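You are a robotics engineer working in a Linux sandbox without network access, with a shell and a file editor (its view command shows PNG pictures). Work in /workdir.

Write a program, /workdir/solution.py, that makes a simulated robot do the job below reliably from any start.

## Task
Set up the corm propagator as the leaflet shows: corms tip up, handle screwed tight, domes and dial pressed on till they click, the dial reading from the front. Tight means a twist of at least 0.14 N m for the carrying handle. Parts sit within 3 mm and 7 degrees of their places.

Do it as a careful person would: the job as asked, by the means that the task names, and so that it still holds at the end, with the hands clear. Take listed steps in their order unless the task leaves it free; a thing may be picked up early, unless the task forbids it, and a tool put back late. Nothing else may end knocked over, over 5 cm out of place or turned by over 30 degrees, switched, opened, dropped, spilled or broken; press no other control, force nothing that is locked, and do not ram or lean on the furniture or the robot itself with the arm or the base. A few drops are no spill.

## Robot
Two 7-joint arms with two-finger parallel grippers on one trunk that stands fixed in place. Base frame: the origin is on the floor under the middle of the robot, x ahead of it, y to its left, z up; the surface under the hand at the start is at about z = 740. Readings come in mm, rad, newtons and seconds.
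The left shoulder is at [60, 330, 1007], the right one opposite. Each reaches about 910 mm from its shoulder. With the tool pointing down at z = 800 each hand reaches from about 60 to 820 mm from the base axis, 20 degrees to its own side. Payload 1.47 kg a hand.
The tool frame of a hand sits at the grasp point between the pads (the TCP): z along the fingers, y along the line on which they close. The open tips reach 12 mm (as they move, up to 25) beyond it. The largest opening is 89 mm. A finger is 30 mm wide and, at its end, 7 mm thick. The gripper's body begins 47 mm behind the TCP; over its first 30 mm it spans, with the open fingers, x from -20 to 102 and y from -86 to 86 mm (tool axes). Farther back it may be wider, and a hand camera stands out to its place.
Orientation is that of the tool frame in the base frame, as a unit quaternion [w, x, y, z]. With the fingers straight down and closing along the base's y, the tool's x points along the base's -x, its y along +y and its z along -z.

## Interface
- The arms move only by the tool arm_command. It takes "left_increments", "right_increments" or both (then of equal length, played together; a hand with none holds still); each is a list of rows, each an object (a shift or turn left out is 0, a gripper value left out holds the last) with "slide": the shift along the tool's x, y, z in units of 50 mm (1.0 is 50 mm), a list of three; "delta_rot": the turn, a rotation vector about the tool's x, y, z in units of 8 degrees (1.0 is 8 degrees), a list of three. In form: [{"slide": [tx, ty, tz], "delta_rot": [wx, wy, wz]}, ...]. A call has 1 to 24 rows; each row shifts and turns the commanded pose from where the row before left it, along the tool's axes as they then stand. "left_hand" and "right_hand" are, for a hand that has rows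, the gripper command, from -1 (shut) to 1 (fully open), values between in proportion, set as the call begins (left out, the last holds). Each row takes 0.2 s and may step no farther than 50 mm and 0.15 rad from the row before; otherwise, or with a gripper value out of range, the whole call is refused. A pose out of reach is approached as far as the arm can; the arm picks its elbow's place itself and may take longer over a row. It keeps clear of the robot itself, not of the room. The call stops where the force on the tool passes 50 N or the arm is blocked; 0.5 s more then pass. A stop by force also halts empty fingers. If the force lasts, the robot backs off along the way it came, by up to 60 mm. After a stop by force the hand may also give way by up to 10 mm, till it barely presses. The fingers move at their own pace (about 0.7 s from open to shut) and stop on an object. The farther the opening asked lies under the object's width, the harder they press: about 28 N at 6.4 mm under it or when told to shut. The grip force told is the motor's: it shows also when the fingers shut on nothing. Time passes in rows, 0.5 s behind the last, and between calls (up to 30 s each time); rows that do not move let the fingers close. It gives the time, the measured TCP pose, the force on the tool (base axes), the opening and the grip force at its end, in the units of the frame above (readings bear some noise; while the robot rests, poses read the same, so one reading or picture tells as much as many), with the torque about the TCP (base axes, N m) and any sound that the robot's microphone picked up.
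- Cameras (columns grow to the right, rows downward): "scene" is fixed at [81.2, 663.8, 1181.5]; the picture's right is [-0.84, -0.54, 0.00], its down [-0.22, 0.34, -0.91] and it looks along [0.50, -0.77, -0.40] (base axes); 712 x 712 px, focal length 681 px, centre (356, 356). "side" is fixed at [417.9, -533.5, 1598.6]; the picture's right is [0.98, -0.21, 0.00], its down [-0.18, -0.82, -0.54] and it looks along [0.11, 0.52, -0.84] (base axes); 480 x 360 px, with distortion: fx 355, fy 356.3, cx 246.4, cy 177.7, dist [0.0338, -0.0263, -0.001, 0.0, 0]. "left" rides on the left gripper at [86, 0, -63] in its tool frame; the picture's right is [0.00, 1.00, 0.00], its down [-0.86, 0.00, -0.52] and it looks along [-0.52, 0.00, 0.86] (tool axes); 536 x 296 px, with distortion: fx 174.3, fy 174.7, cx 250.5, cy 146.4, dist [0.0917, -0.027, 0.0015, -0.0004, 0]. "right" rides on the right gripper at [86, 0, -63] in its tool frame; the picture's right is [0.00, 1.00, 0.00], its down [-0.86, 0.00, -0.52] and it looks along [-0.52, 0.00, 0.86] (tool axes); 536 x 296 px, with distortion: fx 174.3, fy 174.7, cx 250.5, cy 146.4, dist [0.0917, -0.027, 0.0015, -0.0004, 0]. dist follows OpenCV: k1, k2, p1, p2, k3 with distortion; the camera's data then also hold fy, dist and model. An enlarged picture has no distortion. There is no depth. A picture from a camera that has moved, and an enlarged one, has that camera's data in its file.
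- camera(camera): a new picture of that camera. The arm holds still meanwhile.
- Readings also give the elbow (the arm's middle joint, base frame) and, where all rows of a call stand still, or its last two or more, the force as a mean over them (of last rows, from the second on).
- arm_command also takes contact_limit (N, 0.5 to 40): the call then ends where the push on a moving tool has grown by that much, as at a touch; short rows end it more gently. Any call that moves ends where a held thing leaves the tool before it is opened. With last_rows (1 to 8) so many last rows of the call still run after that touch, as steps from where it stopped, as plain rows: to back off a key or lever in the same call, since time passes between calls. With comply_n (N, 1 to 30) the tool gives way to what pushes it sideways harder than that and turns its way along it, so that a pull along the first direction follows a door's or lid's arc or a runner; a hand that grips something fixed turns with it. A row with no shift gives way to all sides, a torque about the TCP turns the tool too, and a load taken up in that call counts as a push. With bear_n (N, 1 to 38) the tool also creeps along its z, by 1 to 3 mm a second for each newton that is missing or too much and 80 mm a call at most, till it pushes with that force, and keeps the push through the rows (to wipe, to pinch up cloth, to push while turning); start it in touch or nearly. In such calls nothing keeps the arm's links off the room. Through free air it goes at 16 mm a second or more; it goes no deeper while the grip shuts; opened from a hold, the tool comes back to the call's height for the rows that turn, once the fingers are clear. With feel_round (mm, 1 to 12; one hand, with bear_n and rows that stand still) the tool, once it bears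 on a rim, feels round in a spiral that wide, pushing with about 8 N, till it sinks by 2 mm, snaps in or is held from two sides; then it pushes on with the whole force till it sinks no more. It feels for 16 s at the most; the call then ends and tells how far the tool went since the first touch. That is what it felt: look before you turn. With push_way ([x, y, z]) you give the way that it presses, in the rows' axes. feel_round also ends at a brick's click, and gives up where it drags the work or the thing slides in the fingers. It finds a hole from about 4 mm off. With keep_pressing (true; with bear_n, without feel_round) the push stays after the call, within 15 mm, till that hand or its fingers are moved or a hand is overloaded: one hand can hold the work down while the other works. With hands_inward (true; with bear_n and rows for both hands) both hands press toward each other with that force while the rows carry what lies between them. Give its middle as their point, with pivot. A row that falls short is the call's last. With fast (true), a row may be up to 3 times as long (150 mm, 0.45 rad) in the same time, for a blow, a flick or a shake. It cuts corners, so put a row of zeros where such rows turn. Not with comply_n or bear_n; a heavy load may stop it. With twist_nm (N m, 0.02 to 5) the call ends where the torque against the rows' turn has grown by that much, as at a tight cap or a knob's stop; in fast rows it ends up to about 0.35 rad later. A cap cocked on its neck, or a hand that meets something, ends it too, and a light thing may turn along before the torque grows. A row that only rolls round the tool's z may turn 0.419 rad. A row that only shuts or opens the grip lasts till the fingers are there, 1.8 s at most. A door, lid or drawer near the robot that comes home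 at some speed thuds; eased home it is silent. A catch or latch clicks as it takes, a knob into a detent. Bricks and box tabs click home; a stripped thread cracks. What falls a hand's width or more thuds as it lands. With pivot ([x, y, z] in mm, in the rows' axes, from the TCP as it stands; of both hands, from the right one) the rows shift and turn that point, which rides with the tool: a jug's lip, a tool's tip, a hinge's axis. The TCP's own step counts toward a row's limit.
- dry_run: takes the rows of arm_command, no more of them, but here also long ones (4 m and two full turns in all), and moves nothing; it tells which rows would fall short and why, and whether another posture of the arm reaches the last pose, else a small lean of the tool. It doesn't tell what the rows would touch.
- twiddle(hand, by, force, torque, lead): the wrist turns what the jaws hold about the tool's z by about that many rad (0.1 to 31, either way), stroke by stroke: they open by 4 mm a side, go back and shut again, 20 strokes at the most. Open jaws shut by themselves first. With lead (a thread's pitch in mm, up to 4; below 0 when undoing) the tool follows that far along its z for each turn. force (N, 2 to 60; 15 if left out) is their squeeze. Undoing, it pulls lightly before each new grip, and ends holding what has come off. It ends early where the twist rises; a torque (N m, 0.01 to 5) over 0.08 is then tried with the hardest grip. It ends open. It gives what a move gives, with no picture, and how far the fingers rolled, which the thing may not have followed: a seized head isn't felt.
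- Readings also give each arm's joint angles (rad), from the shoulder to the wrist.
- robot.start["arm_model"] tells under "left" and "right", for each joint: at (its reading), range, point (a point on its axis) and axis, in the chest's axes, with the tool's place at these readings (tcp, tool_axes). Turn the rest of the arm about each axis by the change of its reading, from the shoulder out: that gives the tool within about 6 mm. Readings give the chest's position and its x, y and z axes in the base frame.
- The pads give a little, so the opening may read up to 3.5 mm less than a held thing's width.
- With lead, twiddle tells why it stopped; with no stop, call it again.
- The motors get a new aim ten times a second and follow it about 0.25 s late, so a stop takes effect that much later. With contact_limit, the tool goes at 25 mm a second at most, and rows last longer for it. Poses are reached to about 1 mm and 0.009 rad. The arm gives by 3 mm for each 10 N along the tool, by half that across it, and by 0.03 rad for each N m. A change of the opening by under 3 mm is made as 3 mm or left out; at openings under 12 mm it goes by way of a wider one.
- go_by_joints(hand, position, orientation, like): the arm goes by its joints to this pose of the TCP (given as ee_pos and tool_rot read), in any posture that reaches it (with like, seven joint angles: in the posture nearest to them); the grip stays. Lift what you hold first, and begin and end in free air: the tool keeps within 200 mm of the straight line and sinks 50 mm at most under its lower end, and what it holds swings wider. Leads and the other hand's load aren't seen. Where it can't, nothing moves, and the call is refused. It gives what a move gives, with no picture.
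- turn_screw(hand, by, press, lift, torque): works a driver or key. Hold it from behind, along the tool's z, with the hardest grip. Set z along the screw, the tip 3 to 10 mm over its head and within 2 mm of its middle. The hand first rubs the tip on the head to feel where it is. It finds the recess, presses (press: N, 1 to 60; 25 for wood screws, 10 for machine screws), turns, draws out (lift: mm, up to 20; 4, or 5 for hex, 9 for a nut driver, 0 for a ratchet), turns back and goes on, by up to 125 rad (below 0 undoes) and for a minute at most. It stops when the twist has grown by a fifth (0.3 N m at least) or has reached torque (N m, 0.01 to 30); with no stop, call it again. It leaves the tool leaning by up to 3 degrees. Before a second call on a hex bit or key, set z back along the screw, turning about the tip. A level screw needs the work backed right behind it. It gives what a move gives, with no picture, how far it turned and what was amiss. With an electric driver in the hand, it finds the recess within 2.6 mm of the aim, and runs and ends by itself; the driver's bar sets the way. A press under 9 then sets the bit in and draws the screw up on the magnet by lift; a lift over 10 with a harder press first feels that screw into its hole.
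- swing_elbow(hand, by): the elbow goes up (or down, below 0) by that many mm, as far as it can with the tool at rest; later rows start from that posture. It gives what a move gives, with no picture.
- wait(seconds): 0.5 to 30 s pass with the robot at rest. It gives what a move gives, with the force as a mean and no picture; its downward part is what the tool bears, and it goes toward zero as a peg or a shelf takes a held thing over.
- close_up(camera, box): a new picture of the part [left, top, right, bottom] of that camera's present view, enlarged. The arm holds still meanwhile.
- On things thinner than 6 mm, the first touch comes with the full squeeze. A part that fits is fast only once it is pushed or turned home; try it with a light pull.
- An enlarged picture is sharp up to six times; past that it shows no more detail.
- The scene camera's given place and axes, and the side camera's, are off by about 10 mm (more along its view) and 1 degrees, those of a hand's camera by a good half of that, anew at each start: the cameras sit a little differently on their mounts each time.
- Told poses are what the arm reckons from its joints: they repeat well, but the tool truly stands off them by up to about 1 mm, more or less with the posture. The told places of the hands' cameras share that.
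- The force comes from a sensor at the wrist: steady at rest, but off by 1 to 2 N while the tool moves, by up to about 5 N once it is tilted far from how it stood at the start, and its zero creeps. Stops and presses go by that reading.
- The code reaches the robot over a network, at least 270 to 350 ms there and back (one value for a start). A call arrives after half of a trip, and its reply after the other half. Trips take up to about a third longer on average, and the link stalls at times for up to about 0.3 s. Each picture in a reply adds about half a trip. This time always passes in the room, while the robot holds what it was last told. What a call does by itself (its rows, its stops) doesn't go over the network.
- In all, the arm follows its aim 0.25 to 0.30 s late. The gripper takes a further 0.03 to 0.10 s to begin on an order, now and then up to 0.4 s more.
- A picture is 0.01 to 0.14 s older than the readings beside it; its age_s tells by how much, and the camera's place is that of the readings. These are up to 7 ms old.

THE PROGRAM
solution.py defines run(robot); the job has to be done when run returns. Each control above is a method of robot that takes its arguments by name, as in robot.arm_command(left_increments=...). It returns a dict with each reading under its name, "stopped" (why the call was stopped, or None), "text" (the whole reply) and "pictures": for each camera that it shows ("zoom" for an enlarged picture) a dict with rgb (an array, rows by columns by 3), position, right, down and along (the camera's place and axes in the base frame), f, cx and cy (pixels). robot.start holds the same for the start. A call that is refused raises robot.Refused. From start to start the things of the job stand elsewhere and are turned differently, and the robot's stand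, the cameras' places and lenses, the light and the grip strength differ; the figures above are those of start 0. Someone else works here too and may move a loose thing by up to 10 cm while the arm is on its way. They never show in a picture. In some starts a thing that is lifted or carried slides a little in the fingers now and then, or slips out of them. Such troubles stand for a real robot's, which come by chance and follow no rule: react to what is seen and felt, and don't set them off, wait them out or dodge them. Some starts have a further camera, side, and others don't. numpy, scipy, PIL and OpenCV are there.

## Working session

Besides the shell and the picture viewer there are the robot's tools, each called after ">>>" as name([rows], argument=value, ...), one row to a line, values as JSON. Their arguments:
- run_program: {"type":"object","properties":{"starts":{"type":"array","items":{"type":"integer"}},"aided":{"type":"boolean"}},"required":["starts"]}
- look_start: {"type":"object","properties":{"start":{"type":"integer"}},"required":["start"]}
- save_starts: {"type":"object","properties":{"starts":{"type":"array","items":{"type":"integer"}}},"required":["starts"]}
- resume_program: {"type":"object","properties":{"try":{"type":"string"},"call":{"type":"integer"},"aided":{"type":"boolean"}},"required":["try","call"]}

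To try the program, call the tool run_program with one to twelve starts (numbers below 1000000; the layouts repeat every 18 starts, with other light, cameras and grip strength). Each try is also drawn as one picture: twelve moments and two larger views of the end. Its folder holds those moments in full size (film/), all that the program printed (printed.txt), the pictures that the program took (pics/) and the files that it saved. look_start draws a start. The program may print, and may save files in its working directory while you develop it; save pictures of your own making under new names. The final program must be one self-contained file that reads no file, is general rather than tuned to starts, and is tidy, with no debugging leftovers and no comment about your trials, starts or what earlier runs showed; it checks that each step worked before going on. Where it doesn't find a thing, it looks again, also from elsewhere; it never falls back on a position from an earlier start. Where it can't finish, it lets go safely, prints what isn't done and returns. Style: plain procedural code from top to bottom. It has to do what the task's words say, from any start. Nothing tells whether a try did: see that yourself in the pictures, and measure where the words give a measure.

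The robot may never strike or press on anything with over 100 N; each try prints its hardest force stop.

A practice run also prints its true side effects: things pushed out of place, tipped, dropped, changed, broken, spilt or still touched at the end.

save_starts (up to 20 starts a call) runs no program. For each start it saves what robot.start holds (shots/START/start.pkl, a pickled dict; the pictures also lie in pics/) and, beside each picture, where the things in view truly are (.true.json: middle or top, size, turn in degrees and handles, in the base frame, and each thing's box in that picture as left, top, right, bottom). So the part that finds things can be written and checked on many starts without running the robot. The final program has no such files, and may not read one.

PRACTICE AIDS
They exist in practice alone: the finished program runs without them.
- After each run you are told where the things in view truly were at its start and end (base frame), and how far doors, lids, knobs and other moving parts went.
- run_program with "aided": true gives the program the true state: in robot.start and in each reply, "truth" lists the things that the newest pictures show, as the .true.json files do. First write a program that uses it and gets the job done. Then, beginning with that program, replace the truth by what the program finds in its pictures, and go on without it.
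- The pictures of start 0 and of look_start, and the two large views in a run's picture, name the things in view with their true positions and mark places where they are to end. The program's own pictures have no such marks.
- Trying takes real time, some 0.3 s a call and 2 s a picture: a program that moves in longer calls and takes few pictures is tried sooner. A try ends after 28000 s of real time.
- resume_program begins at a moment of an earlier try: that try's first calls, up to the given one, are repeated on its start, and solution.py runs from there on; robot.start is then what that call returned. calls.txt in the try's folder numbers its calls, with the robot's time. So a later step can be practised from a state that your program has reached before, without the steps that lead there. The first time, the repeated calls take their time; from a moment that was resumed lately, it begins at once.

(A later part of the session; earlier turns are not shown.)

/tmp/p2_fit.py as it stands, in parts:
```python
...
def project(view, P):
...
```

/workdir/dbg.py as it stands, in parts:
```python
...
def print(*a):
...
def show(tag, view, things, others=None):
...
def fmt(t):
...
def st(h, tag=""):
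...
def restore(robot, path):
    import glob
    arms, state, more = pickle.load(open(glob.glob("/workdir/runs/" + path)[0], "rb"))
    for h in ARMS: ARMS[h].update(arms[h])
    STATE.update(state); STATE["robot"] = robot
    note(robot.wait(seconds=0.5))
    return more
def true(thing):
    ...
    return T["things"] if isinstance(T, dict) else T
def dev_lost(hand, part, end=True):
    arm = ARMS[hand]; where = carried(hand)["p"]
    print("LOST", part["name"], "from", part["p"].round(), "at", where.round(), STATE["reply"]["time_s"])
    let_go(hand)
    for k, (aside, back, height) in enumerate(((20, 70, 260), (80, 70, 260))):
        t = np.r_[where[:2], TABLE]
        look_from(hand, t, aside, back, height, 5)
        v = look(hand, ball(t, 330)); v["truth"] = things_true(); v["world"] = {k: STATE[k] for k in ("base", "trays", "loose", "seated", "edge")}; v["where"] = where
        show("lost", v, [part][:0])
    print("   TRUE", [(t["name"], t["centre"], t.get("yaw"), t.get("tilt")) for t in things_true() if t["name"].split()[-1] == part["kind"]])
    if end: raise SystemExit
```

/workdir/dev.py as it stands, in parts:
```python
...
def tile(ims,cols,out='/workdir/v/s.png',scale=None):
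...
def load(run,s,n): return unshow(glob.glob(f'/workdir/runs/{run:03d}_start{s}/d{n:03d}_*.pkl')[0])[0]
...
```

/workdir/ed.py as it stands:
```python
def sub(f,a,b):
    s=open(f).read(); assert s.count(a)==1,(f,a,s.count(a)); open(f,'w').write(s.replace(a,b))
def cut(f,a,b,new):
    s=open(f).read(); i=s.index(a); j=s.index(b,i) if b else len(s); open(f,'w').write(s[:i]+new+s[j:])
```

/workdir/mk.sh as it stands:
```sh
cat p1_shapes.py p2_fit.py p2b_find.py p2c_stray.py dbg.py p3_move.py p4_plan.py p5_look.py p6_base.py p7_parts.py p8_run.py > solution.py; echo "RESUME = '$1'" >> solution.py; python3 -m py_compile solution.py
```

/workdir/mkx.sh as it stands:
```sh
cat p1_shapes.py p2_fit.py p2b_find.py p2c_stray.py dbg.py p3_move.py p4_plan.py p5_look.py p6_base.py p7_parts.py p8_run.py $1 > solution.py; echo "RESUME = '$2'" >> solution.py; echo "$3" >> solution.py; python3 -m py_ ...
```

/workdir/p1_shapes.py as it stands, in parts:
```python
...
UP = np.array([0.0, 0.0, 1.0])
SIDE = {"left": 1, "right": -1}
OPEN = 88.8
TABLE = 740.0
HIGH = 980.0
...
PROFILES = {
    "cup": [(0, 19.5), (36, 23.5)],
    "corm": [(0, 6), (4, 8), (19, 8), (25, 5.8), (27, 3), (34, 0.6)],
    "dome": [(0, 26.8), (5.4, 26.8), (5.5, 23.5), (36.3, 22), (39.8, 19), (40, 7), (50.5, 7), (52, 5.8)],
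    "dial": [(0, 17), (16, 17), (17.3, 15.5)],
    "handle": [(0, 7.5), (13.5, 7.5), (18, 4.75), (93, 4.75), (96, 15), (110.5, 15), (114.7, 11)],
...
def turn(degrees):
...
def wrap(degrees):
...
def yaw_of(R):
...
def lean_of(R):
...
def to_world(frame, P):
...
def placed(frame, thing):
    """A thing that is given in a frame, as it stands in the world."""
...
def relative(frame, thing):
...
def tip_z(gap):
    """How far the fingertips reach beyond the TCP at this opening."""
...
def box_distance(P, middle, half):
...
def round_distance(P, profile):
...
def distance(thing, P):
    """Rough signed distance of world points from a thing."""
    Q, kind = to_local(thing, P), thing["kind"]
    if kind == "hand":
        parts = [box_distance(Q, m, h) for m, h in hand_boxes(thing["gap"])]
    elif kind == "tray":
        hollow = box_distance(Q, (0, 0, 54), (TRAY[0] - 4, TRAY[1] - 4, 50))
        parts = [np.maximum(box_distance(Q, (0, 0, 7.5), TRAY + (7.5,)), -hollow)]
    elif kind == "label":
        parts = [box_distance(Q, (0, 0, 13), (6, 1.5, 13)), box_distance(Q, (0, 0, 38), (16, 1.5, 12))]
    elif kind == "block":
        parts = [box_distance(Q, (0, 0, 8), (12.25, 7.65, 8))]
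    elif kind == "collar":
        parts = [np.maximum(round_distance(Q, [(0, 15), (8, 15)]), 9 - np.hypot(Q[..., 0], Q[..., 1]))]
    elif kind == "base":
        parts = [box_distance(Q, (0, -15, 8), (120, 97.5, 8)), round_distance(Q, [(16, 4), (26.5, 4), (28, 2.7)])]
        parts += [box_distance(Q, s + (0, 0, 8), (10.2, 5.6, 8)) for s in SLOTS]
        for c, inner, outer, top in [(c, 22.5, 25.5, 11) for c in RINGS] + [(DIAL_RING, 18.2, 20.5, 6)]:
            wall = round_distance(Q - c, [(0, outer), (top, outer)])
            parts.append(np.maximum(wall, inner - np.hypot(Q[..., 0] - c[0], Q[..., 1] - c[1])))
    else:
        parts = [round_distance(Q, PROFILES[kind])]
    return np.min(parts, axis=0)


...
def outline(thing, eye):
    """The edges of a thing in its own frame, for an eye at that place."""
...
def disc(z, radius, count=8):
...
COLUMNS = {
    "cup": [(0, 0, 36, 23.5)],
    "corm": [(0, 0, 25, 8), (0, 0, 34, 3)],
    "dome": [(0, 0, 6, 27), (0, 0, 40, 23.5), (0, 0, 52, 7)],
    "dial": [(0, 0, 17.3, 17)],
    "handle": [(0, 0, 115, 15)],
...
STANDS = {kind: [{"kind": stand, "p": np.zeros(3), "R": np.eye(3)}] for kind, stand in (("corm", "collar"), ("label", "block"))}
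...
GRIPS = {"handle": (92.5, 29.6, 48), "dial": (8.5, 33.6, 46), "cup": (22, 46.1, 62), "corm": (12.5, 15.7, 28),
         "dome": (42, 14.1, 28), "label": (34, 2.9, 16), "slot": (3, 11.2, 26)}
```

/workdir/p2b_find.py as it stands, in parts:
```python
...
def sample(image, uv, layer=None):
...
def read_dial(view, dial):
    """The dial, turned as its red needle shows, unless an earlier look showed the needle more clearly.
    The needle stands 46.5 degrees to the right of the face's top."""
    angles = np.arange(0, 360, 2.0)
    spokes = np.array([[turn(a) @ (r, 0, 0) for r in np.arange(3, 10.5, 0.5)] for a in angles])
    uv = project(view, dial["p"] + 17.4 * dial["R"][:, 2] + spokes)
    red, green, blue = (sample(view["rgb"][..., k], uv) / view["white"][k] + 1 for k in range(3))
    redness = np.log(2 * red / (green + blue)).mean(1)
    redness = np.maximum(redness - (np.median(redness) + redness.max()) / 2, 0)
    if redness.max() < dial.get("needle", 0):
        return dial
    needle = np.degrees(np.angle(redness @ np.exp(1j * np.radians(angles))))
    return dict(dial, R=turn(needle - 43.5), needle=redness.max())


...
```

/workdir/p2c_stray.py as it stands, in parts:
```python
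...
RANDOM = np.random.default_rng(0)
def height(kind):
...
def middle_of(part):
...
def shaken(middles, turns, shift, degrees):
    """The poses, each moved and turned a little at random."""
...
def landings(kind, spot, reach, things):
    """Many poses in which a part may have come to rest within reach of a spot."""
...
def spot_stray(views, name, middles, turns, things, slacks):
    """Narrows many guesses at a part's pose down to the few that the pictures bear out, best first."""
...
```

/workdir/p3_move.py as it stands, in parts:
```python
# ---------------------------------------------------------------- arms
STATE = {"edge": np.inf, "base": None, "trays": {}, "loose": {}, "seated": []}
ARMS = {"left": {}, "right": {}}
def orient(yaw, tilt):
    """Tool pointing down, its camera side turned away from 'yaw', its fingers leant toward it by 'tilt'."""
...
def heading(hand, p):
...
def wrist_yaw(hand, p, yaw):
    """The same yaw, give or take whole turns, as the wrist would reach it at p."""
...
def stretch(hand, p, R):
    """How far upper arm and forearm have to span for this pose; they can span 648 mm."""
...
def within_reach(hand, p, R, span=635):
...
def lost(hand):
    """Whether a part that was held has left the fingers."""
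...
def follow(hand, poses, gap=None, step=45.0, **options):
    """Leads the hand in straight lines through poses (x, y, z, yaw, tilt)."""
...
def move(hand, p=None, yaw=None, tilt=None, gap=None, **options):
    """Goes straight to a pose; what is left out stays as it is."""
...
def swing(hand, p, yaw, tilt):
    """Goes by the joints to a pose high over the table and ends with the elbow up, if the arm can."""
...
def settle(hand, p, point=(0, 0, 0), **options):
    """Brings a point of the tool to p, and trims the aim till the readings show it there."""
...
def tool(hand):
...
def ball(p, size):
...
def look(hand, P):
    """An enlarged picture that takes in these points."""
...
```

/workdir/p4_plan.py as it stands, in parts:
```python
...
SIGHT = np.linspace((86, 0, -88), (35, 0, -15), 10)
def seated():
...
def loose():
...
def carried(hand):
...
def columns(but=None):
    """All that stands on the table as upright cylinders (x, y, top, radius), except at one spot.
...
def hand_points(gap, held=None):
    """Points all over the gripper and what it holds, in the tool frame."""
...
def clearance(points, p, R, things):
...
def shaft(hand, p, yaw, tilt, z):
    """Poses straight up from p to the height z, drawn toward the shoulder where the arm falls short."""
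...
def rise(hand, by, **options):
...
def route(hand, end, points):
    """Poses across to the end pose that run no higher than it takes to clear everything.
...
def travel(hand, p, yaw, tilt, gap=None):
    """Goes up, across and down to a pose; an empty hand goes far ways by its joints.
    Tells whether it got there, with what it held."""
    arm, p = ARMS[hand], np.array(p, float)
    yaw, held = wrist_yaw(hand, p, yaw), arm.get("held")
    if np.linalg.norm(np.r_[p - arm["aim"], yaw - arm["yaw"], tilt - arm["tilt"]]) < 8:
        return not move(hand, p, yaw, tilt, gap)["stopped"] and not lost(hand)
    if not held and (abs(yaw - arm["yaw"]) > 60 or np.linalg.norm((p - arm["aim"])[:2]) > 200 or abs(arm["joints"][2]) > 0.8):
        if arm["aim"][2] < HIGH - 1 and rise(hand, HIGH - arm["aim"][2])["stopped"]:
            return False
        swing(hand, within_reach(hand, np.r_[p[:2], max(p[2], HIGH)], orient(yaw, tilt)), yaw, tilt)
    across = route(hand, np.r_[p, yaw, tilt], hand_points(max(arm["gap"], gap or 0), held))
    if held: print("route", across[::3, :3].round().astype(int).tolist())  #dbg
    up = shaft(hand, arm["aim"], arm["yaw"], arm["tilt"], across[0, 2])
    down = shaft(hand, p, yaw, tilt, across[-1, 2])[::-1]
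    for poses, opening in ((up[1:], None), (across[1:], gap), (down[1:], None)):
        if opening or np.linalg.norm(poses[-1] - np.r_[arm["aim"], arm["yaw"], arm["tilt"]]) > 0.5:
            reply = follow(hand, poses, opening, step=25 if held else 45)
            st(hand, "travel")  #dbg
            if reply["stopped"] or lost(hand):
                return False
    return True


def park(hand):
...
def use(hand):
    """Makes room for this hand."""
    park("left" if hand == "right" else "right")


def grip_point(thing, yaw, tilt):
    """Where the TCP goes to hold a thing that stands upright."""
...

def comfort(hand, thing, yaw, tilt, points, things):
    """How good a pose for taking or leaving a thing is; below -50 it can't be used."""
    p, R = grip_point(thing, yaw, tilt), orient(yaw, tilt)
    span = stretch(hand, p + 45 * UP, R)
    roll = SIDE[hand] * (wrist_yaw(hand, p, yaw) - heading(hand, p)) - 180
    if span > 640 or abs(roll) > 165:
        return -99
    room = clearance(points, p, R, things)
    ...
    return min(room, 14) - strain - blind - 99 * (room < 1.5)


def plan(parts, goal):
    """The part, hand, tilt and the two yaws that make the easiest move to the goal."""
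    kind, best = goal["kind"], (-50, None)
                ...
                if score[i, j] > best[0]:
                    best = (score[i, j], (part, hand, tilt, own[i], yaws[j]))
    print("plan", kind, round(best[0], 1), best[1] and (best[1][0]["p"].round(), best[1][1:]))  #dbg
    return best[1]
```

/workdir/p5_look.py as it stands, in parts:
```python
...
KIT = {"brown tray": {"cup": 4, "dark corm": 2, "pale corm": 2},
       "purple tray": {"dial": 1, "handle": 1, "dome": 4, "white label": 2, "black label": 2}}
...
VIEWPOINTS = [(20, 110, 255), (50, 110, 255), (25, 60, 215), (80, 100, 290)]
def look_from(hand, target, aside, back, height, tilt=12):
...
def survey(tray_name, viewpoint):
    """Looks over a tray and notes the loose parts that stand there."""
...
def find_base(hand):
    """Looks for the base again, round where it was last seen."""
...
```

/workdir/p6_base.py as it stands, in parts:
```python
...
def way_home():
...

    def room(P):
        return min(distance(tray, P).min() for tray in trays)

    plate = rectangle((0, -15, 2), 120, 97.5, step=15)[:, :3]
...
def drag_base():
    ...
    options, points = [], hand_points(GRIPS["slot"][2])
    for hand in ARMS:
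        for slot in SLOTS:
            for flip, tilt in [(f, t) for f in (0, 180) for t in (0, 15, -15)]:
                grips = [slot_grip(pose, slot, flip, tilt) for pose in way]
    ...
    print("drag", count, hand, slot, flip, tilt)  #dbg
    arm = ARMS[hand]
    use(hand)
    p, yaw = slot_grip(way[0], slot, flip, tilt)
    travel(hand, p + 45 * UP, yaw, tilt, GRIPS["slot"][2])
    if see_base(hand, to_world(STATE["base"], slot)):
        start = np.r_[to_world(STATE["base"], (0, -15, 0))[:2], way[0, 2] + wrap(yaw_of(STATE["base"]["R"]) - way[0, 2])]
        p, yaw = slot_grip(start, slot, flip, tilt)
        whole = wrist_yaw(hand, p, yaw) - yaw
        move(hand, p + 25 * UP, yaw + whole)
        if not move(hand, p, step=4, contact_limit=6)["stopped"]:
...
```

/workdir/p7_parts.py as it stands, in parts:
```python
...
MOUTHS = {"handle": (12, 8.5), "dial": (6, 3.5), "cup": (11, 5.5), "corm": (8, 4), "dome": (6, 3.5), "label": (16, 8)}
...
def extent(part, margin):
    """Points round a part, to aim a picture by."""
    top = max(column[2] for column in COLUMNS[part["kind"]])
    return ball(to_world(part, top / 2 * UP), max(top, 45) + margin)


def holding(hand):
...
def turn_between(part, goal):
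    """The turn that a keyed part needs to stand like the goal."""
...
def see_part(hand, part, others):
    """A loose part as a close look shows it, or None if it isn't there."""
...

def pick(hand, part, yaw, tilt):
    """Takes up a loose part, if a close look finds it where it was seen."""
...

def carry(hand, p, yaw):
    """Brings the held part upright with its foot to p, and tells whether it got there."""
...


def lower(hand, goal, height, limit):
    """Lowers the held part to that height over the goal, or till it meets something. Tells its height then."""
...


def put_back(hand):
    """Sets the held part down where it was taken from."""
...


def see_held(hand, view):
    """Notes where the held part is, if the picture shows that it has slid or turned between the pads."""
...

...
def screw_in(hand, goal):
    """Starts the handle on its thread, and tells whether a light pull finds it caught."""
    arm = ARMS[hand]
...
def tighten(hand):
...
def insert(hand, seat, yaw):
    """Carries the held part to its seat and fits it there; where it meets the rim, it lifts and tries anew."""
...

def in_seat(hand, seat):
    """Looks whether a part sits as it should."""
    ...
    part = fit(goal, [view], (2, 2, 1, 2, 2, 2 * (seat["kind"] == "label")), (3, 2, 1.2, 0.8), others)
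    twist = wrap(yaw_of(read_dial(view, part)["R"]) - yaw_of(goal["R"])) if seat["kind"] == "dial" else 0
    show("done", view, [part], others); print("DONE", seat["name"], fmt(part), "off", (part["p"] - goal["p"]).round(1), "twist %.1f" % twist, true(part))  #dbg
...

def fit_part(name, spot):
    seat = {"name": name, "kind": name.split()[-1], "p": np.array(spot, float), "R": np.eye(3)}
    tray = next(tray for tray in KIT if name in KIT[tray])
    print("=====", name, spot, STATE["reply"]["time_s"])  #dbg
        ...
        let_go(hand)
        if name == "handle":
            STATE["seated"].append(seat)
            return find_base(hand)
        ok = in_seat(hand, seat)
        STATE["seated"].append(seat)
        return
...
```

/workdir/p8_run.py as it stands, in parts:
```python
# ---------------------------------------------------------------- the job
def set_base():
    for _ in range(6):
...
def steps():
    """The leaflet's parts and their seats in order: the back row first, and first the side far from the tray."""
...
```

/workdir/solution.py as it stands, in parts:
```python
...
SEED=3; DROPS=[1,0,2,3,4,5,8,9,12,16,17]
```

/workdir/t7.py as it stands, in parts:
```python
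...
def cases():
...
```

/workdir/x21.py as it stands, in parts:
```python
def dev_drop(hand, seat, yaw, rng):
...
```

```bash
cd /workdir && python3 - <<'E'
from ed import *
# shapes: hollow cup and block
sub('p1_shapes.py','''        parts = [box_distance(Q, (0, 0, 8), (12.25, 7.65, 8))]
''','''        parts = [np.maximum(box_distance(Q, (0, 0, 8), (12.25, 7.65, 8)), -box_distance(Q, (0, 0, 8), (6.5, 2, 20)))]
    elif kind == "cup":
        parts = [np.maximum(round_distance(Q, PROFILES[kind]), -round_distance(Q, [(25, 8.9), (60, 8.9)]))]
''')
sub('p1_shapes.py','''"label": (34, 2.9, 16), "slot": (3, 11.2, 26)}
''','''"label": (34, 2.9, 16), "slot": (3, 11.2, 26)}
# How a lying part is held: how far the fingertips go past its axis, at least and at most, and where along it
# the pads' middle may be, with its width there. The first place leaves its top free for the other hand.
SIDE_GRIPS = {"handle": (3.5, 8, [(70, 9.5), (45, 9.5), (105, 29.6)]),
              "dial": (6, 12, [(-8.5, 33.6), (8, 33.6), (24, 33.6)]),
              "cup": (6, 12, [(4, 43), (20, 46.5), (40, 46.8)]),
              "corm": (3.5, 7, [(-4.5, 15.7), (4, 15.7), (12, 15.7), (20, 15.7), (28, 15.7)]),
              "dome": (6, 12, [(24, 46.5), (-4, 53.6), (58, 14.1)]),
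              "label": (0, 3, [(7, 12), (-5, 12), (38, 32), (55, 32)])}
# The width of a part that stands on its head, 10 mm from its foot.
FOOT_WIDTHS = {"handle": 15, "dial": 33.6, "cup": 41, "corm": 15.7, "dome": 53.6, "label": 2.9}
''')
cut('p2b_find.py','''    spokes = np.array(''','''    red, green, blue = (sample(view''','''    spokes = np.array([[turn(a) @ (r, 0, 17.4) for r in np.arange(3, 10.5, 0.5)] for a in angles])
    uv = project(view, to_world(dial, spokes))
''')
sub('p2b_find.py','R=turn(needle - 43.5)','R=dial["R"] @ turn(needle - 43.5)')
sub('p3_move.py','"loose": {}, "seated": []}','"loose": {}, "stands": [], "seated": [], "stray": None}')
sub('p4_plan.py','''        if arm["aim"][2] < HIGH - 1 and rise(hand, HIGH - arm["aim"][2])["stopped"]:
            return False
        swing(hand, within_reach(hand, np.r_[p[:2], max(p[2], HIGH)], orient(yaw, tilt)), yaw, tilt)
''','''        high = HIGH + 130 * ("held" in ARMS[OTHER[hand]])
        if arm["aim"][2] < high - 1 and rise(hand, high - arm["aim"][2])["stopped"]:
            return False
        swing(hand, within_reach(hand, np.r_[p[:2], max(p[2], high)], orient(yaw, tilt)), yaw, tilt)
''')
sub('p1_shapes.py','OPEN = 88.8','OTHER = {"left": "right", "right": "left"}\nOPEN = 88.8')
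sub('p4_plan.py','''    """Makes room for this hand."""
    park("left" if hand == "right" else "right")
''','''    """Makes room for this hand, unless the other one holds a part out to it."""
    if "held" not in ARMS[OTHER[hand]]:
        park(OTHER[hand])
''')
cut('p4_plan.py','def comfort(','def plan(','''def strain(hand, p, yaw, tilt):
    """How near a pose is to the limits of the arm and its wrist; 99 if it is beyond them."""
    span = stretch(hand, p + 45 * UP, orient(yaw, tilt))
    roll = SIDE[hand] * (wrist_yaw(hand, p, yaw) - heading(hand, p)) - 180
    if span > 640 or abs(roll) > 165:
        return 99
    return 0.25 * max(span - 605, 0) + 0.2 * max(abs(roll) - 155, 0) + 0.01 * (roll + 180)


def comfort(hand, thing, yaw, tilt, points, things):
    """How good a pose for taking or leaving a thing is; below -50 it can't be used."""
    p, R = grip_point(thing, yaw, tilt), orient(yaw, tilt)
    if strain(hand, p, yaw, tilt) == 99:
        return -99
    space = clearance(points, p, R, things)
    blind = 0.4 * np.clip(12 - clearance(SIGHT, p, R, things), 0, 20)
    return min(space, 14) - strain(hand, p, yaw, tilt) - blind - 99 * (space < 1.5)


''')
sub('p6_base.py','''    def room(P):
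        return min(distance(tray, P).min() for tray in trays)
''','''    def space(P):
        return min(distance(tray, P).min() for tray in trays)
''')
s=open('p6_base.py').read().replace('room(','space('); open('p6_base.py','w').write(s)
sub('p7_parts.py','''    top = max(column[2] for column in COLUMNS[part["kind"]])
    return ball(to_world(part, top / 2 * UP), max(top, 45) + margin)
''','''    return ball(middle_of(part), max(height(part["kind"]), 45) + margin)
''')
cut('p7_parts.py','def pick(','def carry(','''def grasp(hand, part, p, width, spare=0):
    """Goes down to p, or till it touches within 'spare' of it, and tells whether the fingers shut on the part."""
    arm, opening = ARMS[hand], ARMS[hand]["gap"]
    settle(hand, p + 32 * UP)
    if move(hand, p, step=3 if spare else 4, contact_limit=4)["stopped"]:
        st(hand, "bumped %.1f" % (arm["p"][2] - p[2]))  #dbg
        if arm["p"][2] - p[2] > spare:
            rise(hand, 40)
            return False
        move(hand, arm["p"] + 0.4 * UP)
    move(hand, gap=0)
    st(hand, "shut")  #dbg
    if abs(arm["gap"] - width) > min(max(2.5, width / 10), width / 2):
        move(hand, gap=opening)
        rise(hand, 40, step=10)
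        return False
    arm["held"] = dict(relative(arm, part), opening=opening)
    arm["held"]["p"][1] = 0
    return True


def pick(hand, part, yaw, tilt):
    """Takes up a loose part, if a close look finds it where it was seen."""
    arm, kind = ARMS[hand], part["kind"]
    others = [other for other in loose() + seated() if other is not part]
    use(hand)
    if not travel(hand, grip_point(part, yaw, tilt) + 40 * UP, yaw, tilt, GRIPS[kind][2]):
        return False
    seen = see_part(hand, part, others)
    if not seen:
        return False
    yaw = arm["yaw"] + turn_between(part, seen)
    p = grip_point(seen, yaw, tilt)
    move(hand, p + 32 * UP, yaw)
    if not grasp(hand, seen, p, GRIPS[kind][1]):
        return False
    if kind == "label":
        arm["held"]["R"] = arm["R"].T @ turn(np.degrees(np.arctan2(-arm["R"][0, 1], arm["R"][1, 1])))
    arm["held"]["origin"] = (seen, yaw)
    STATE["loose"] = {tray: [other for other in parts if other is not part] for tray, parts in STATE["loose"].items()}
    STATE["stands"] += [placed(seen, stand) for stand in STANDS.get(kind, [])]
    rise(hand, 30, step=8)
    return True


def let_go(hand):
    """Opens and lifts the hand. The part counts as astray till it is seen in its place."""
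    STATE["stray"] = carried(hand)["p"]
    move(hand, gap=ARMS[hand].pop("held")["opening"])
    rise(hand, 40, step=10)


''')
cut('p7_parts.py','def put_back(','def see_held(','''def put_down(hand):
    """Lays the held part on the clearest spot of a tray; one that hangs head down is laid on its side."""
    arm, things = ARMS[hand], columns()
    points, tilt = hand_points(arm["held"]["opening"], arm["held"]), upright_tilt(hand)
    tilt = tilt if abs(tilt) < 45 else np.clip(tilt - 90 * np.sign(tilt), -65, 65)
    lowest = (points @ orient(0, tilt)[2]).min()
    poses = [(to_world(tray, (x, y, 16 - lowest)), yaw) for tray in STATE["trays"].values()
             for x in range(-90, 91, 30) for y in range(-75, 76, 30) for yaw in range(0, 360, 45)]

    def merit(pose):
        p, yaw = pose
        return min(clearance(points, p, orient(yaw, tilt), things), 25) - strain(hand, p, yaw, tilt)

    p, yaw = max(poses, key=merit)
    print("put down", p.round(), yaw, tilt, merit((p, yaw)))  #dbg
    if travel(hand, p + 10 * UP, yaw, tilt):
        move(hand, p - 25 * UP, step=2, contact_limit=3)
        st(hand, "put down")  #dbg


def put_back(hand):
    """Sets the held part down where it stood, or else on a clear spot, and lets go."""
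    origin, yaw = ARMS[hand]["held"].get("origin", (None, 0))
    if origin and carry(hand, origin["p"] + 30 * UP, yaw):
        settle(hand, origin["p"] + 24 * UP, ARMS[hand]["held"]["p"], contact_limit=4)
        lower(hand, origin, -4, 4)
    elif holding(hand):
        put_down(hand)
    let_go(hand)


''')
cut('p7_parts.py','def carry(','def lower(','''def upright_tilt(hand):
    """The hand's tilt at which the held part stands upright."""
    axis = ARMS[hand]["held"]["R"][:, 2]
    return np.degrees(np.arctan2(-axis[0], -axis[2]))


def carry(hand, p, yaw):
    """Brings the held part upright with its foot to p, and tells whether it got there."""
    tilt = upright_tilt(hand)
    return holding(hand) and travel(hand, p - orient(yaw, tilt) @ ARMS[hand]["held"]["p"], yaw, tilt)


''')
sub('p7_parts.py','''    arm = ARMS[hand]
    move(hand, yaw=arm["yaw"] - 300''','''    arm = ARMS[hand]
    if abs(arm["held"]["p"][0]) > 1.5 or abs(upright_tilt(hand)) > 2:
        standing = dict(goal, p=np.r_[goal["p"][:2], carried(hand)["p"][2]])
        move(hand, arm["p"], gap=GRIPS["handle"][2])
        move(hand, grip_point(standing, 0, 0), tilt=0, step=4)
        move(hand, gap=0)
        st(hand, "regrip")  #dbg
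        arm["held"].update(relative(arm, standing))
    move(hand, yaw=arm["yaw"] - 300''')
sub('p7_parts.py','''"""Starts the handle on its thread, and tells whether a light pull finds it caught."""''','''"""Starts the handle on its thread, with a new grip if it sits askew, and tells whether a light pull finds it caught."""''')
cut('p7_parts.py','\n\ndef fit_part(',None,'')
cut('p8_run.py','def set_base','def set_base','''def fetch(seat):
    """Takes a part for the seat from its tray. Tells the hand that has it and its yaw for the seat, or None."""
    name = seat["name"]
    tray = next(tray for tray in KIT if name in KIT[tray])
    for viewpoint in VIEWPOINTS[:1] + VIEWPOINTS:
        survey(tray, viewpoint)
        choice = plan([part for part in loose() if part["name"] == name and not part.get("unseen")], placed(STATE["base"], seat))
        if choice and pick(*choice[:4]):
            return choice[0], choice[4]
    STATE["stray"] = STATE["trays"][tray]["p"]
    STATE["loose"][tray] = [part for part in STATE["loose"][tray] if part["name"] != name]
    return None


def fit_part(name, spot):
    """Fits one part, and goes after it where it slips or doesn't sit right."""
    seat = {"name": name, "kind": name.split()[-1], "p": np.array(spot, float), "R": np.eye(3)}
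    print("=====", name, spot, STATE["reply"]["time_s"])  #dbg
    snaps = seat["kind"] in ("handle", "dial", "dome")
    for _ in range(8):
        if STATE["stray"] is None:
            taken = fetch(seat)
        else:
            part = find_stray(name, STATE["stray"])
            if not snaps and sits_like(part, placed(STATE["base"], seat)):
                break
            taken = recover(part, placed(STATE["base"], seat))
        if not taken:
            continue
        hand, yaw = taken
        dev_drop(hand, seat, yaw)  #dbg
        if not insert(hand, seat, yaw):
            print("LOST" if lost(hand) else "PUT BACK", name, carried(hand)["p"].round())  #dbg
            put_back(hand)
            continue
        if name == "handle" and not tighten(hand):
            raise RuntimeError("the handle isn't tight")
        let_go(hand)
        if name == "handle" or in_seat(hand, seat) or snaps:
            break
    else:
        raise RuntimeError("the %s couldn't be fitted" % name)
    STATE["stray"] = None
    STATE["seated"].append(seat)
    if name == "handle":
        find_base(hand)
        set_base()


''')
sub('p8_run.py','''        if name == "handle":
            set_base()
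    for hand in ARMS:
        park(hand)
''','''    for hand in ARMS:
        park(hand)
''')
sub('p4_plan.py','best = (score[i, j], (part, hand, tilt, own[i], yaws[j]))','best = (score[i, j], (hand, part, own[i], tilt, yaws[j]))')
sub('p4_plan.py','"""The part, hand, tilt and the two yaws that make the easiest move to the goal."""','"""The hand, part, yaw, tilt and yaw at the goal that make the easiest move there."""')
sub('p4_plan.py','(best[1][0]["p"].round(), best[1][1:])','(best[1][0], best[1][1]["p"].round(), np.round(best[1][2:]))')
sub('p7_parts.py','''def in_seat(hand, seat):''','''def sits_like(part, goal):
    """Whether a part is seen well within what is asked of its place."""
    straight = lean_of(part["R"]) < 6 and abs(turn_between(part, goal)) < 6
    return straight and np.linalg.norm(middle_of(part) - middle_of(goal)) < 2.8


def in_seat(hand, seat):''')
cut('p7_parts.py','''    twist = wrap(yaw_of(read_dial''',None,'''    part = read_dial(view, part) if seat["kind"] == "dial" else part
    show("done", view, [part], others); print("DONE", seat["name"], fmt(part), "off", (part["p"] - goal["p"]).round(1), "twist %.1f" % turn_between(part, goal), sits_like(part, goal), true(part))  #dbg
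    return part["match"] > 0.5 and sits_like(part, goal)
''')
cut('dbg.py','def dev_lost',None,'''def dev_drop(hand, seat, yaw):
    i = len(STATE["seated"])
    if i not in globals().get("DROPS", []): return
    DROPS.remove(i); rng = np.random.default_rng([SEED, i])
    arm, kind = ARMS[hand], seat["kind"]
    hover = (45 if kind == "dome" else MOUTHS[kind][0] + 15) * UP
    held = arm["held"]; tilt = arm["tilt"]
    p = to_world(STATE["base"], seat["p"]) + hover - orient(yaw, tilt) @ held["p"]
    yaw = wrist_yaw(hand, p, yaw)
    across = route(hand, np.r_[p, yaw, tilt], hand_points(arm["gap"], held))
    follow(hand, shaft(hand, arm["aim"], arm["yaw"], arm["tilt"], across[0, 2])[1:], step=25)
    k = len(across) - (rng.integers(3, 6) if rng.random() < 0.5 else rng.integers(3, max(4, len(across) - 2)))
    follow(hand, across[1:k], step=25)
    follow(hand, across[k:k + 3], gap=min(OPEN, arm["gap"] + 30), step=25)
    move(hand, gap=0); print("FORCED DROP")
''')
sub('dbg.py','STATE.update(state); STATE["robot"] = robot','STATE.update(state); STATE["robot"] = robot\n    for s in STATE["seated"]: s.pop("parts", None)')
E
cat > p7b_recover.py <<'E'


# ---------------------------------------------------------------- going after a part that has slipped away
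# Turn of the hand, how far it stands back and up, and its tilt, for three looks at one spot.
ANGLES = [(20, 0, 200, -20), (20, 90, 180, 5), (110, 70, 180, 5)]


def known():
    """All the things whose places are known, and a hand that holds a part out."""
    parts = [part for part in loose() if not part.get("unseen")]
    stands = [placed(part, stand) for part in parts for stand in STANDS.get(part["kind"], [])]
    things = [STATE["base"], *STATE["trays"].values()] + seated() + parts + stands + STATE["stands"]
    return [dict(thing, parts=[]) for thing in things] + [tool(hand) for hand in ARMS if "held" in ARMS[hand]]


def look_round(hand, spot, size):
    """Pictures of a spot from three sides."""
    use(hand)
    views = []
    for angle in ANGLES:
        look_from(hand, np.r_[spot[:2], max(spot[2], TABLE + 20)], *angle)
        views.append(look(hand, ball(spot, size)))
    return views


def see_stray(hand, guess):
    """A part's pose by close looks from three sides, or None if they don't show it there."""
    views = look_round(hand, middle_of(guess), max(height(guess["kind"]), 50) + 45)
    turns = np.array([guess["R"]] * 4 + [guess["R"] @ np.diag([1, -1, -1])]).repeat(4000, 0)
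    poses = shaken(np.tile(middle_of(guess), (len(turns), 1)), turns, 5, 12)
    part = spot_stray(views, guess["name"], *poses, known(), (2, 1.2, 0.7))[0]
    for view in views if part["kind"] == "dial" else []:
        part = read_dial(view, part)
    for v in views: v["world"] = known(); v["guess"] = guess; show("close", v, [part], known())  #dbg
    print("close", fmt(part), "score %.2f" % part["score"], true(part))  #dbg
    return part if part["match"] > 0.65 and part["score"] > 0.2 else None


def find_stray(name, spot):
    """Looks for a part round a spot, and then over the rest of the table."""
    places = [STATE["base"]["p"] + (70, 0, 0)] + [tray["p"] for tray in STATE["trays"].values()]
    for place in [spot] + sorted(places, key=lambda place: np.linalg.norm(place - spot)):
        hand, place = "left" if place[1] > 0 else "right", np.r_[place[:2], TABLE + 20]
        views = look_round(hand, place, 300)
        guesses = spot_stray(views, name, *landings(name.split()[-1], place, 180, known()), known(), (3.5, 2.5, 1.5, 1))
        for v in views: v["world"] = known(); v["guess"] = guesses[0]; show("wide", v, guesses[:1], known())  #dbg
        print("wide", [(middle_of(g).round().tolist(), round(lean_of(g["R"])), round(float(g["score"]), 2), round(g["match"], 2)) for g in guesses[:3]])  #dbg
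        for _ in range(2):
            if guesses and guesses[0]["score"] > 0.15:
                part = see_stray("left" if guesses[0]["p"][1] > 0 else "right", guesses[0])
                if part:
                    return part
                guesses = [other for other in guesses if np.linalg.norm(middle_of(other) - middle_of(guesses[0])) > 20]
    raise RuntimeError("a %s has gone astray and wasn't found" % name)


def ways_to_hold(part):
    """Grips on a part that lies anyhow. A grip's slant is the hand's tilt at which the part would stand upright."""
    kind, axis = part["kind"], part["R"][:, 2]
    least, most, places = SIDE_GRIPS[kind]
    yaws = np.degrees(np.arctan2(axis[1], axis[0])) + np.arange(0, 360, 10)
    if kind == "label" and lean_of(part["R"]) < 50:
        yaws = np.degrees(np.arctan2(-part["R"][0, 1], part["R"][1, 1])) + np.array([0, 180])
    for yaw in yaws:
        x, skew, z = turn(-yaw) @ axis
        if abs(skew) > (0.55 if len(yaws) == 2 else 0.2):
            continue
        lean = np.degrees(np.arctan2(x, z))
        frame = turn(yaw) @ Rot.from_euler("y", lean, degrees=True).as_matrix()
        spin = yaw_of(frame.T @ part["R"])
        holds = [("top", slant, GRIPS[kind][0] + 4, GRIPS[kind][1]) for slant in ([0] if kind == "handle" else range(-30, 31, 5))]
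        holds += [("side" if place == places[0] else "any", slant * np.sign(lean), *place) for place in places for slant in range(75, 106, 5)]
        holds += [("any", 180 * np.sign(lean), 6, FOOT_WIDTHS[kind])]
        for way, slant, level, width in holds:
            if abs(slant - lean) > 40:
                continue
            along, spare = orient(0, slant)[:, 2], 1
            if way == "top":
                p = grip_point({"kind": kind, "p": np.zeros(3)}, 0, slant)
            elif abs(slant) == 180:
                p = (10 - tip_z(width)) * along
            else:
                width = 2.9 if kind == "label" and abs(np.sin(np.radians(spin))) < 0.6 else width
                p, spare = level * UP + (most - tip_z(width)) * along, most - least + 1
            foot = to_world(part, level * UP) - level * frame[:, 2]
            spin = 0 if kind == "label" and way == "top" else spin
            yield {"way": way, "yaw": yaw, "tilt": slant - lean, "slant": slant, "spin": spin, "p": foot + frame @ p,
                   "width": width, "gap": width + (13 if way == "top" else 9), "spare": spare, "skew": abs(skew),
                   "part": dict(part, p=foot, R=frame @ turn(spin))}


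def room_for(grip, things):
    """How much room the open hand has on its way down to a grip."""
    tips = [(x, side * (grip["gap"] / 2 + y), tip_z(grip["gap"])) for x in range(-15, 16, 3) for y in (0, 3.5, 7) for side in (-1, 1)]
    P = np.r_[hand_points(grip["gap"]), tips] @ orient(grip["yaw"], grip["tilt"]).T + grip["p"]
    P = np.vstack([P + (grip["spare"] - 1 + up) * UP for up in (0, 10, 22, 36, 55)])
    return room(P[P[:, 2] < max(thing["p"][2] for thing in things) + 125], things).min()


def plan_stray(part, goal, hands):
    """The best grip on a stray part: one that can seat it, or else one for handing it over, or else any."""
    kind, best = part["kind"], {"merit": -50}
    things = [thing for thing in known() if distance(thing, middle_of(part)) < 130]
    points, at_goal, ends = hand_points(GRIPS[kind][2]), columns(goal["p"]), {}
    for grip in ways_to_hold(part):
        for hand in hands:
            merit = {"top": 16, "side": 8, "any": 0}[grip["way"]] + RANDOM.uniform() - 12 * grip["skew"]
            merit -= 0.06 * abs(grip["tilt"]) + 0.3 * strain(hand, grip["p"], grip["yaw"], grip["tilt"]) ** 1.2
            if grip["way"] == "top":
                turns = {"dial": [-grip["spin"]], "label": [0, 180]}.get(kind, range(0, 360, 10))
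                yaws = [heading(hand, goal["p"]) - 22] if kind == "handle" else yaw_of(goal["R"]) + np.array(turns)
                key = (hand, grip["slant"], yaws[0])
                ends[key] = ends.get(key) or max((comfort(hand, goal, yaw, grip["slant"], points, at_goal), yaw) for yaw in yaws)
                merit += 0.7 * min(ends[key][0] - 10, 0) - 0.08 * abs(grip["slant"])
                grip["goal yaw"] = ends[key][1]
            else:
                merit -= 0.08 * abs(abs(grip["slant"]) - 90) % 7.2 + (SIDE[hand] * goal["p"][1] > 0)
            if merit + 5 > best["merit"]:
                grip["room"] = grip.get("room") or room_for(grip, things)
                merit += min(grip["room"], 5) + 12 * min(grip["room"] - 0.5, 0)
                best = max(best, dict(grip, hand=hand, merit=merit), key=lambda one: one["merit"])
    print("stray plan", {k: (np.round(v, 1).tolist() if not isinstance(v, str) else v) for k, v in best.items() if k != "part"})  #dbg
    return best if "hand" in best else None


def seize(grip):
    hand = grip["hand"]
    use(hand)
    return (travel(hand, grip["p"] + 45 * UP, grip["yaw"], grip["tilt"], grip["gap"])
            and grasp(hand, grip["part"], grip["p"], grip["width"], grip["spare"]))


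def hand_over(giver, goal):
    """Turns the held part upright over the base's side, and has the other hand take it from above. Tells that grip."""
    arm, taker, side = ARMS[giver], OTHER[giver], SIDE[giver]
    tilt = np.clip(upright_tilt(giver), -90, 90)
    spot = np.r_[STATE["base"]["p"][0] - 15, np.clip(STATE["base"]["p"][1] + 100 * side, -150, 150), 945]
    if not travel(giver, spot, -90 * side * np.sign(tilt), 0) or move(giver, tilt=tilt)["stopped"] or lost(giver):
        return None
    st(giver, "held out")  #dbg
    for _ in range(3):
        part = see_stray(taker, carried(giver)) if holding(giver) else None
        grip = part and plan_stray(part, goal, [taker])
        if grip and grip["way"] == "top" and seize(grip):
            move(giver, gap=arm.pop("held")["opening"] + 6)
            st(taker, "taken over")  #dbg
            move(giver, arm["aim"] + (0, 60 * side, 0), step=10)
            move(giver, arm["aim"] + (0, 170 * side, 0))
            move(giver, tilt=0)
            park(giver)
            return grip
    park(taker)
    move(giver, tilt=0)
    return None


def recover(part, goal):
    """Gets a stray part upright into a hand. Tells the hand and its yaw for the seat, or None."""
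    STATE["stray"] = part["p"]
    grip = plan_stray(part, goal, ARMS)
    if not grip:
        raise RuntimeError("a %s lies where no hand can take it" % part["name"])
    if not seize(grip):
        return None
    hand = grip["hand"]
    rise(hand, 30, step=8)
    if grip["way"] != "top":
        grip = grip["way"] == "side" and holding(hand) and hand_over(hand, goal)
    if not grip:
        put_back(hand)
    return grip and (grip["hand"], grip["goal yaw"])
E
sed -i 's/p7_parts.py/p7_parts.py p7b_recover.py/' mk.sh mkx.sh
cat > t9.py <<'E'
from t7 import *
exec(''.join(open(f'/workdir/{f}.py').read() for f in 'p3_move p4_plan p5_look p6_base p7_parts p7b_recover p8_run'.split()))
for tag,vs in cases():
    if sys.argv[1:] and tag not in sys.argv[1:]: continue
    if tag in '31.028 31.033 31.053 32.015 32.020 32.045 32.050 33.043 33.053 32.035'.split(): continue
    STATE.update(vs[0]["world"]); part=pickle.load(open(f'v/f_{tag}.pkl','rb'))[0]
    name,spot=[s for s in steps() if s[0]==part["name"]][0]
    goal=placed(STATE["base"],{"name":name,"kind":part["kind"],"p":np.array(spot,float),"R":np.eye(3)})
    t0=time.time(); pr=print; print=lambda *a:0
    g=plan_stray(part,goal,ARMS); print=pr
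    print(tag,name,'L%.0f'%lean_of(part["R"]),g and (g["way"],g["hand"],*[round(float(g[k]),1) for k in ("tilt","slant","room","merit","skew")]),'%.0fs'%(time.time()-t0))
E
python3 t9.py
```

```text
31.003 pale corm L87 ('side', 'left', 1.8, -85.0, 0.4, 2.8, 0.0) 0s
31.008 dark corm L95 None 1s
31.013 pale corm L85 ('side', 'left', 5.4, -80.0, 0.1, 0.6, 0.2) 1s
31.018 dark corm L71 ('any', 'left', 4.1, 75.0, 1.6, -0.6, 0.0) 1s
31.023 dome L100 ('side', 'right', -5.4, -105.0, 8.9, 11.5, 0.0) 0s
31.038 dome L99 ('side', 'right', 8.8, -90.0, 3.5, 11.7, 0.0) 0s
31.043 black label L88 ('any', 'left', 1.6, 90.0, 0.8, -1.9, 0.0) 0s
31.048 white label L89 ('side', 'right', -0.6, -90.0, 1.2, 8.2, 0.0) 0s
31.058 white label L88 ('side', 'right', 1.8, 90.0, 0.5, 7.2, 0.0) 0s
32.003 handle L0 ('top', 'right', -0.1, 0.0, 81.8, 21.7, 0.0) 0s
32.010 cup L29 ('top', 'left', -18.8, 10.0, 13.9, 19.5, 0.0) 1s
32.025 cup L0 ('top', 'right', 0.2, 0.0, 8.2, 21.8, 0.0) 1s
32.030 pale corm L0 ('top', 'left', 10.2, 10.0, 5.1, 20.3, 0.0) 1s
32.040 dome L16 ('top', 'right', 0.6, -15.0, 40.5, 20.1, 0.0) 1s
32.055 white label L26 None 0s
33.003 dial L3 ('top', 'right', 16.7, 15.0, 0.5, 11.5, 0.1) 2s
33.008 handle L0 ('top', 'right', -0.1, 0.0, 74.0, 21.7, 0.0) 0s
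33.013 cup L85 ('side', 'left', -0.4, -85.0, 2.4, 10.1, 0.0) 0s
33.018 cup L178 ('any', 'left', -0.8, -180.0, 27.1, 5.5, 0.0) 0s
33.023 cup L71 ('side', 'left', -9.3, -80.0, 2.7, 9.7, 0.0) 0s
33.028 cup L1 ('top', 'left', -0.4, 0.0, 8.5, 21.6, 0.0) 1s
33.033 pale corm L81 ('side', 'left', -5.6, 75.0, -1.0, -12.4, 0.0) 1s
33.038 dark corm L84 ('any', 'right', -1.4, -85.0, 4.6, 3.8, 0.0) 0s
33.048 black label L94 ('side', 'right', -1.0, -95.0, 1.4, 6.7, 0.2) 0s
```

```bash
cd /workdir && python3 - <<'E'
from ed import *
cut('p1_shapes.py','# How a lying part is held',None,'''# How a lying part is held so that its top stays free for the other hand: where along it the pads' middle is,
# and how far the fingertips go past its axis, at least and at most.
SIDE_GRIPS = {"handle": (70, 3.5, 8), "dial": (-8.5, 6, 12), "cup": (4, 6, 12), "corm": (-4.5, 3, 7),
              "dome": (24, 6, 12), "label": (7, 0, 3)}
''')
cut('p7b_recover.py','def ways_to_hold','def room_for','''def skin(part):
    """Points all over a part."""
    if part["kind"] == "label":
        return to_world(part, outline(part, None)[:, :3])
    heights, radii = np.array(PROFILES[part["kind"]], float).T
    return to_world(part, np.vstack([disc(z, np.interp(z, heights, radii), 24) for z in np.arange(0.5, heights[-1], 1.5)]))


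def pinch(points, tips, yaw, tilt):
    """The TCP for shutting on a part with the fingertips about at 'tips', and the part's width there."""
    R = orient(yaw, tilt)
    x, y, z = ((points - tips) @ R).T
    y = y[(np.abs(x) < 13) & (z < 0.5)]
    if len(y) < 12 or np.ptp(y) > OPEN - 12 or z.min() < -55:
        return None
    return {"p": tips + R @ (0, (y.min() + y.max()) / 2, -tip_z(np.ptp(y))), "width": np.ptp(y), "gap": np.ptp(y) + 9}


def ways_to_hold(part):
    """Grips on a part that lies anyhow: by its top to seat it, by its side to hand it over, or any to move it.
    A grip's slant is the hand's tilt at which the part would stand upright."""
    kind, axis, points = part["kind"], part["R"][:, 2], skin(part)
    level, least, most = SIDE_GRIPS[kind]
    guide = part["R"][:, 1] if kind == "label" and axis[2] > 0.65 else axis
    for yaw in np.degrees(np.arctan2(guide[1], guide[0])) + np.arange(0, 360, 10):
        along = np.abs(turn(yaw)[:, 1] @ part["R"])
        x, _, z = turn(-yaw) @ axis
        lean = np.degrees(np.arctan2(x, z))
        frame = turn(yaw) @ Rot.from_euler("y", lean, degrees=True).as_matrix()
        spin = yaw_of(frame.T @ part["R"])

        def squared(level, spin):
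            """The part as the pads will turn it."""
            return dict(part, p=to_world(part, level * UP) - level * frame[:, 2], R=frame @ turn(spin))

        tips, width, opening = GRIPS[kind]
        if along[1] > 0.8 and along[0] < 0.1 if kind == "label" else along[2] < 0.2:
            held = squared(tips + 4, 0 if kind == "label" else spin)
            for slant in [0] if kind == "handle" else range(-30, 31, 5):
                p = held["p"] + frame @ grip_point({"kind": kind, "p": np.zeros(3)}, 0, slant)
                yield {"way": "top", "part": held, "p": p, "yaw": yaw, "tilt": slant - lean, "slant": slant, "spin": spin,
                       "width": width, "gap": min(opening, width + 13), "spare": 1, "skew": along[2]}
        for slant in np.sign(lean) * np.arange(75, 106, 5) if along[2] < 0.2 and 35 < abs(lean) < 145 else []:
            held = squared(level, spin)
            grip = pinch(skin(held), to_world(held, level * UP) + most * orient(yaw, slant - lean)[:, 2], yaw, slant - lean)
            if grip:
                yield dict(grip, way="side", part=held, yaw=yaw, tilt=slant - lean, slant=slant, spare=most - least + 1, skew=along[2])
        if (along.max() if kind == "label" else max(along[2], 1 - along[2] ** 2)) < 0.96:
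            continue
        for depth in {most, min(most, middle_of(part)[2] + 14 - points[:, 2].max())} if axis[2] ** 2 > 0.4 else [most]:
            for shift, tilt in [(s, t) for s in range(-20, 21, 10) for t in (0, -20, 20)]:
                grip = pinch(points, middle_of(part) + orient(yaw, tilt) @ (shift, 0, depth), yaw, tilt)
                if grip:
                    yield dict(grip, way="any", part=part, yaw=yaw, tilt=tilt, spare=most - least + 1,
                               skew=0.5 * np.sqrt(1 - along.max() ** 2) * (kind == "label") + abs(shift) / 200 + along[2] * (1.1 - along[2]))


''')
cut('p7b_recover.py','def plan_stray','def seize','''def plan_stray(part, goal, hands):
    """The best grip on a stray part, or None if there is no room for any."""
    kind, options, ends = part["kind"], [], {}
    things = [thing for thing in known() if distance(thing, middle_of(part)) < 130]
    points, at_goal = hand_points(GRIPS[kind][2]), columns(goal["p"])
    for grip in ways_to_hold(part):
        for hand in hands if abs(grip["tilt"]) <= 40 else []:
            merit = {"top": 18, "side": 9, "any": 0}[grip["way"]] + RANDOM.uniform() - 12 * grip["skew"]
            merit -= 0.06 * abs(grip["tilt"]) + 0.3 * strain(hand, grip["p"], grip["yaw"], grip["tilt"]) ** 1.2
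            if grip["way"] == "top":
                turns = {"dial": [-grip["spin"]], "label": [0, 180]}.get(kind, range(0, 360, 10))
                yaws = [heading(hand, goal["p"]) - 22] if kind == "handle" else yaw_of(goal["R"]) + np.array(turns)
                key = (hand, grip["slant"], yaws[0])
                ends[key] = ends.get(key) or max((comfort(hand, goal, yaw, grip["slant"], points, at_goal), yaw) for yaw in yaws)
                merit += 0.7 * min(ends[key][0] - 10, 0) - 0.08 * abs(grip["slant"])
                grip = dict(grip, goal_yaw=ends[key][1])
            elif grip["way"] == "side":
                merit -= 0.1 * abs(abs(grip["slant"]) - 90) + (SIDE[hand] * goal["p"][1] > 0)
            options.append(dict(grip, hand=hand, merit=merit))
    best = {"merit": -30}
    for grip in sorted(options, key=lambda grip: -grip["merit"]):
        if grip["merit"] + 4 > best["merit"]:
            space = room_for(grip, things)
            best = max(best, dict(grip, room=space, merit=grip["merit"] + min(space, 4) + 12 * min(space, 0)), key=lambda one: one["merit"])
    print("stray plan", {k: (np.round(v, 1).tolist() if not isinstance(v, str) else v) for k, v in best.items() if k != "part"})  #dbg
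    return best if "hand" in best else None


''')
sub('p7b_recover.py','grip["goal yaw"])','grip["goal_yaw"])')
sub('p7_parts.py','''    points, tilt = hand_points(arm["held"]["opening"], arm["held"]), upright_tilt(hand)
    tilt = tilt if abs(tilt) < 45 else np.clip(tilt - 90 * np.sign(tilt), -65, 65)
''','''    points, top = hand_points(arm["held"]["opening"], arm["held"]), -arm["held"]["R"][2, 2]
    tilt = upright_tilt(hand) if top > 0.8 else np.copysign(62, upright_tilt(hand)) * (top < -0.6)
''')
sub('p7_parts.py','''    arm["held"]["p"][1] = 0
''','''    arm["held"]["p"][1] *= abs(arm["held"]["p"][1]) > 3
''')
sub('p7b_recover.py','''    for view in views if part["kind"] == "dial"''','''    part["p"] = part["p"] + np.clip(-room(skin(part), [*STATE["trays"].values(), STATE["base"]]).min(), 0, 2) * UP
    for view in views if part["kind"] == "dial"''')
sub('t9.py','''    name,spot=''','''    part["p"] = part["p"] + np.clip(-room(skin(part), [*STATE["trays"].values(), STATE["base"]]).min(), 0, 2) * UP
    name,spot=''')
sub('t9.py','("tilt","slant","room","merit","skew")','("tilt","width","room","merit")')
E
python3 t9.py
```

```text
31.003 pale corm L87 ('side', 'left', -3.2, 16.0, 2.6, 9.3) 0s
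31.008 dark corm L95 ('any', 'left', 0.0, 33.7, 6.7, 1.8) 1s
31.013 pale corm L85 ('side', 'left', -14.6, 16.0, 0.5, 7.9) 0s
31.018 dark corm L71 ('side', 'left', 4.1, 16.0, 0.7, 7.2) 0s
31.023 dome L100 ('side', 'right', -0.4, 46.1, 8.5, 10.8) 0s
31.038 dome L99 ('side', 'right', 8.8, 46.3, 3.6, 12.5) 0s
31.043 black label L88 ('side', 'left', -3.4, 12.1, 0.1, 3.2) 0s
31.048 white label L89 ('side', 'right', 0.6, 12.0, 1.4, 9.4) 0s
31.058 white label L88 ('side', 'right', -1.8, 12.0, 1.2, 9.2) 0s
32.003 handle L0 ('top', 'left', -0.0, 29.6, 79.8, 22.8) 0s
32.010 cup L29 ('top', 'left', -23.8, 46.1, 13.1, 20.8) 1s
32.025 cup L0 ('top', 'right', 0.2, 46.1, 5.8, 22.8) 1s
32.030 pale corm L0 ('top', 'left', 10.2, 15.7, 4.9, 21.3) 1s
32.040 dome L16 ('top', 'left', -0.6, 14.1, 40.5, 20.8) 1s
32.055 white label L26 ('any', 'right', 0.0, 32.1, 9.1, 3.4) 0s
33.003 dial L3 ('top', 'left', -1.6, 33.6, 0.1, 16.6) 2s
33.008 handle L0 ('top', 'right', -0.0, 29.6, 71.4, 22.6) 0s
33.013 cup L85 ('side', 'left', 0.4, 42.6, 4.4, 13.3) 0s
33.018 cup L178 ('any', 'left', 0.0, 45.5, 13.5, 4.5) 0s
33.023 cup L71 ('side', 'left', -14.3, 42.8, 3.7, 11.3) 0s
33.028 cup L1 ('top', 'left', -0.4, 46.1, 8.5, 22.6) 1s
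33.033 pale corm L81 ('any', 'right', -20.0, 11.9, 0.4, -1.2) 1s
33.038 dark corm L84 ('any', 'right', 0.0, 15.9, 6.3, 4.4) 0s
33.048 black label L94 ('side', 'right', 4.0, 12.4, 1.3, 7.7) 0s
```

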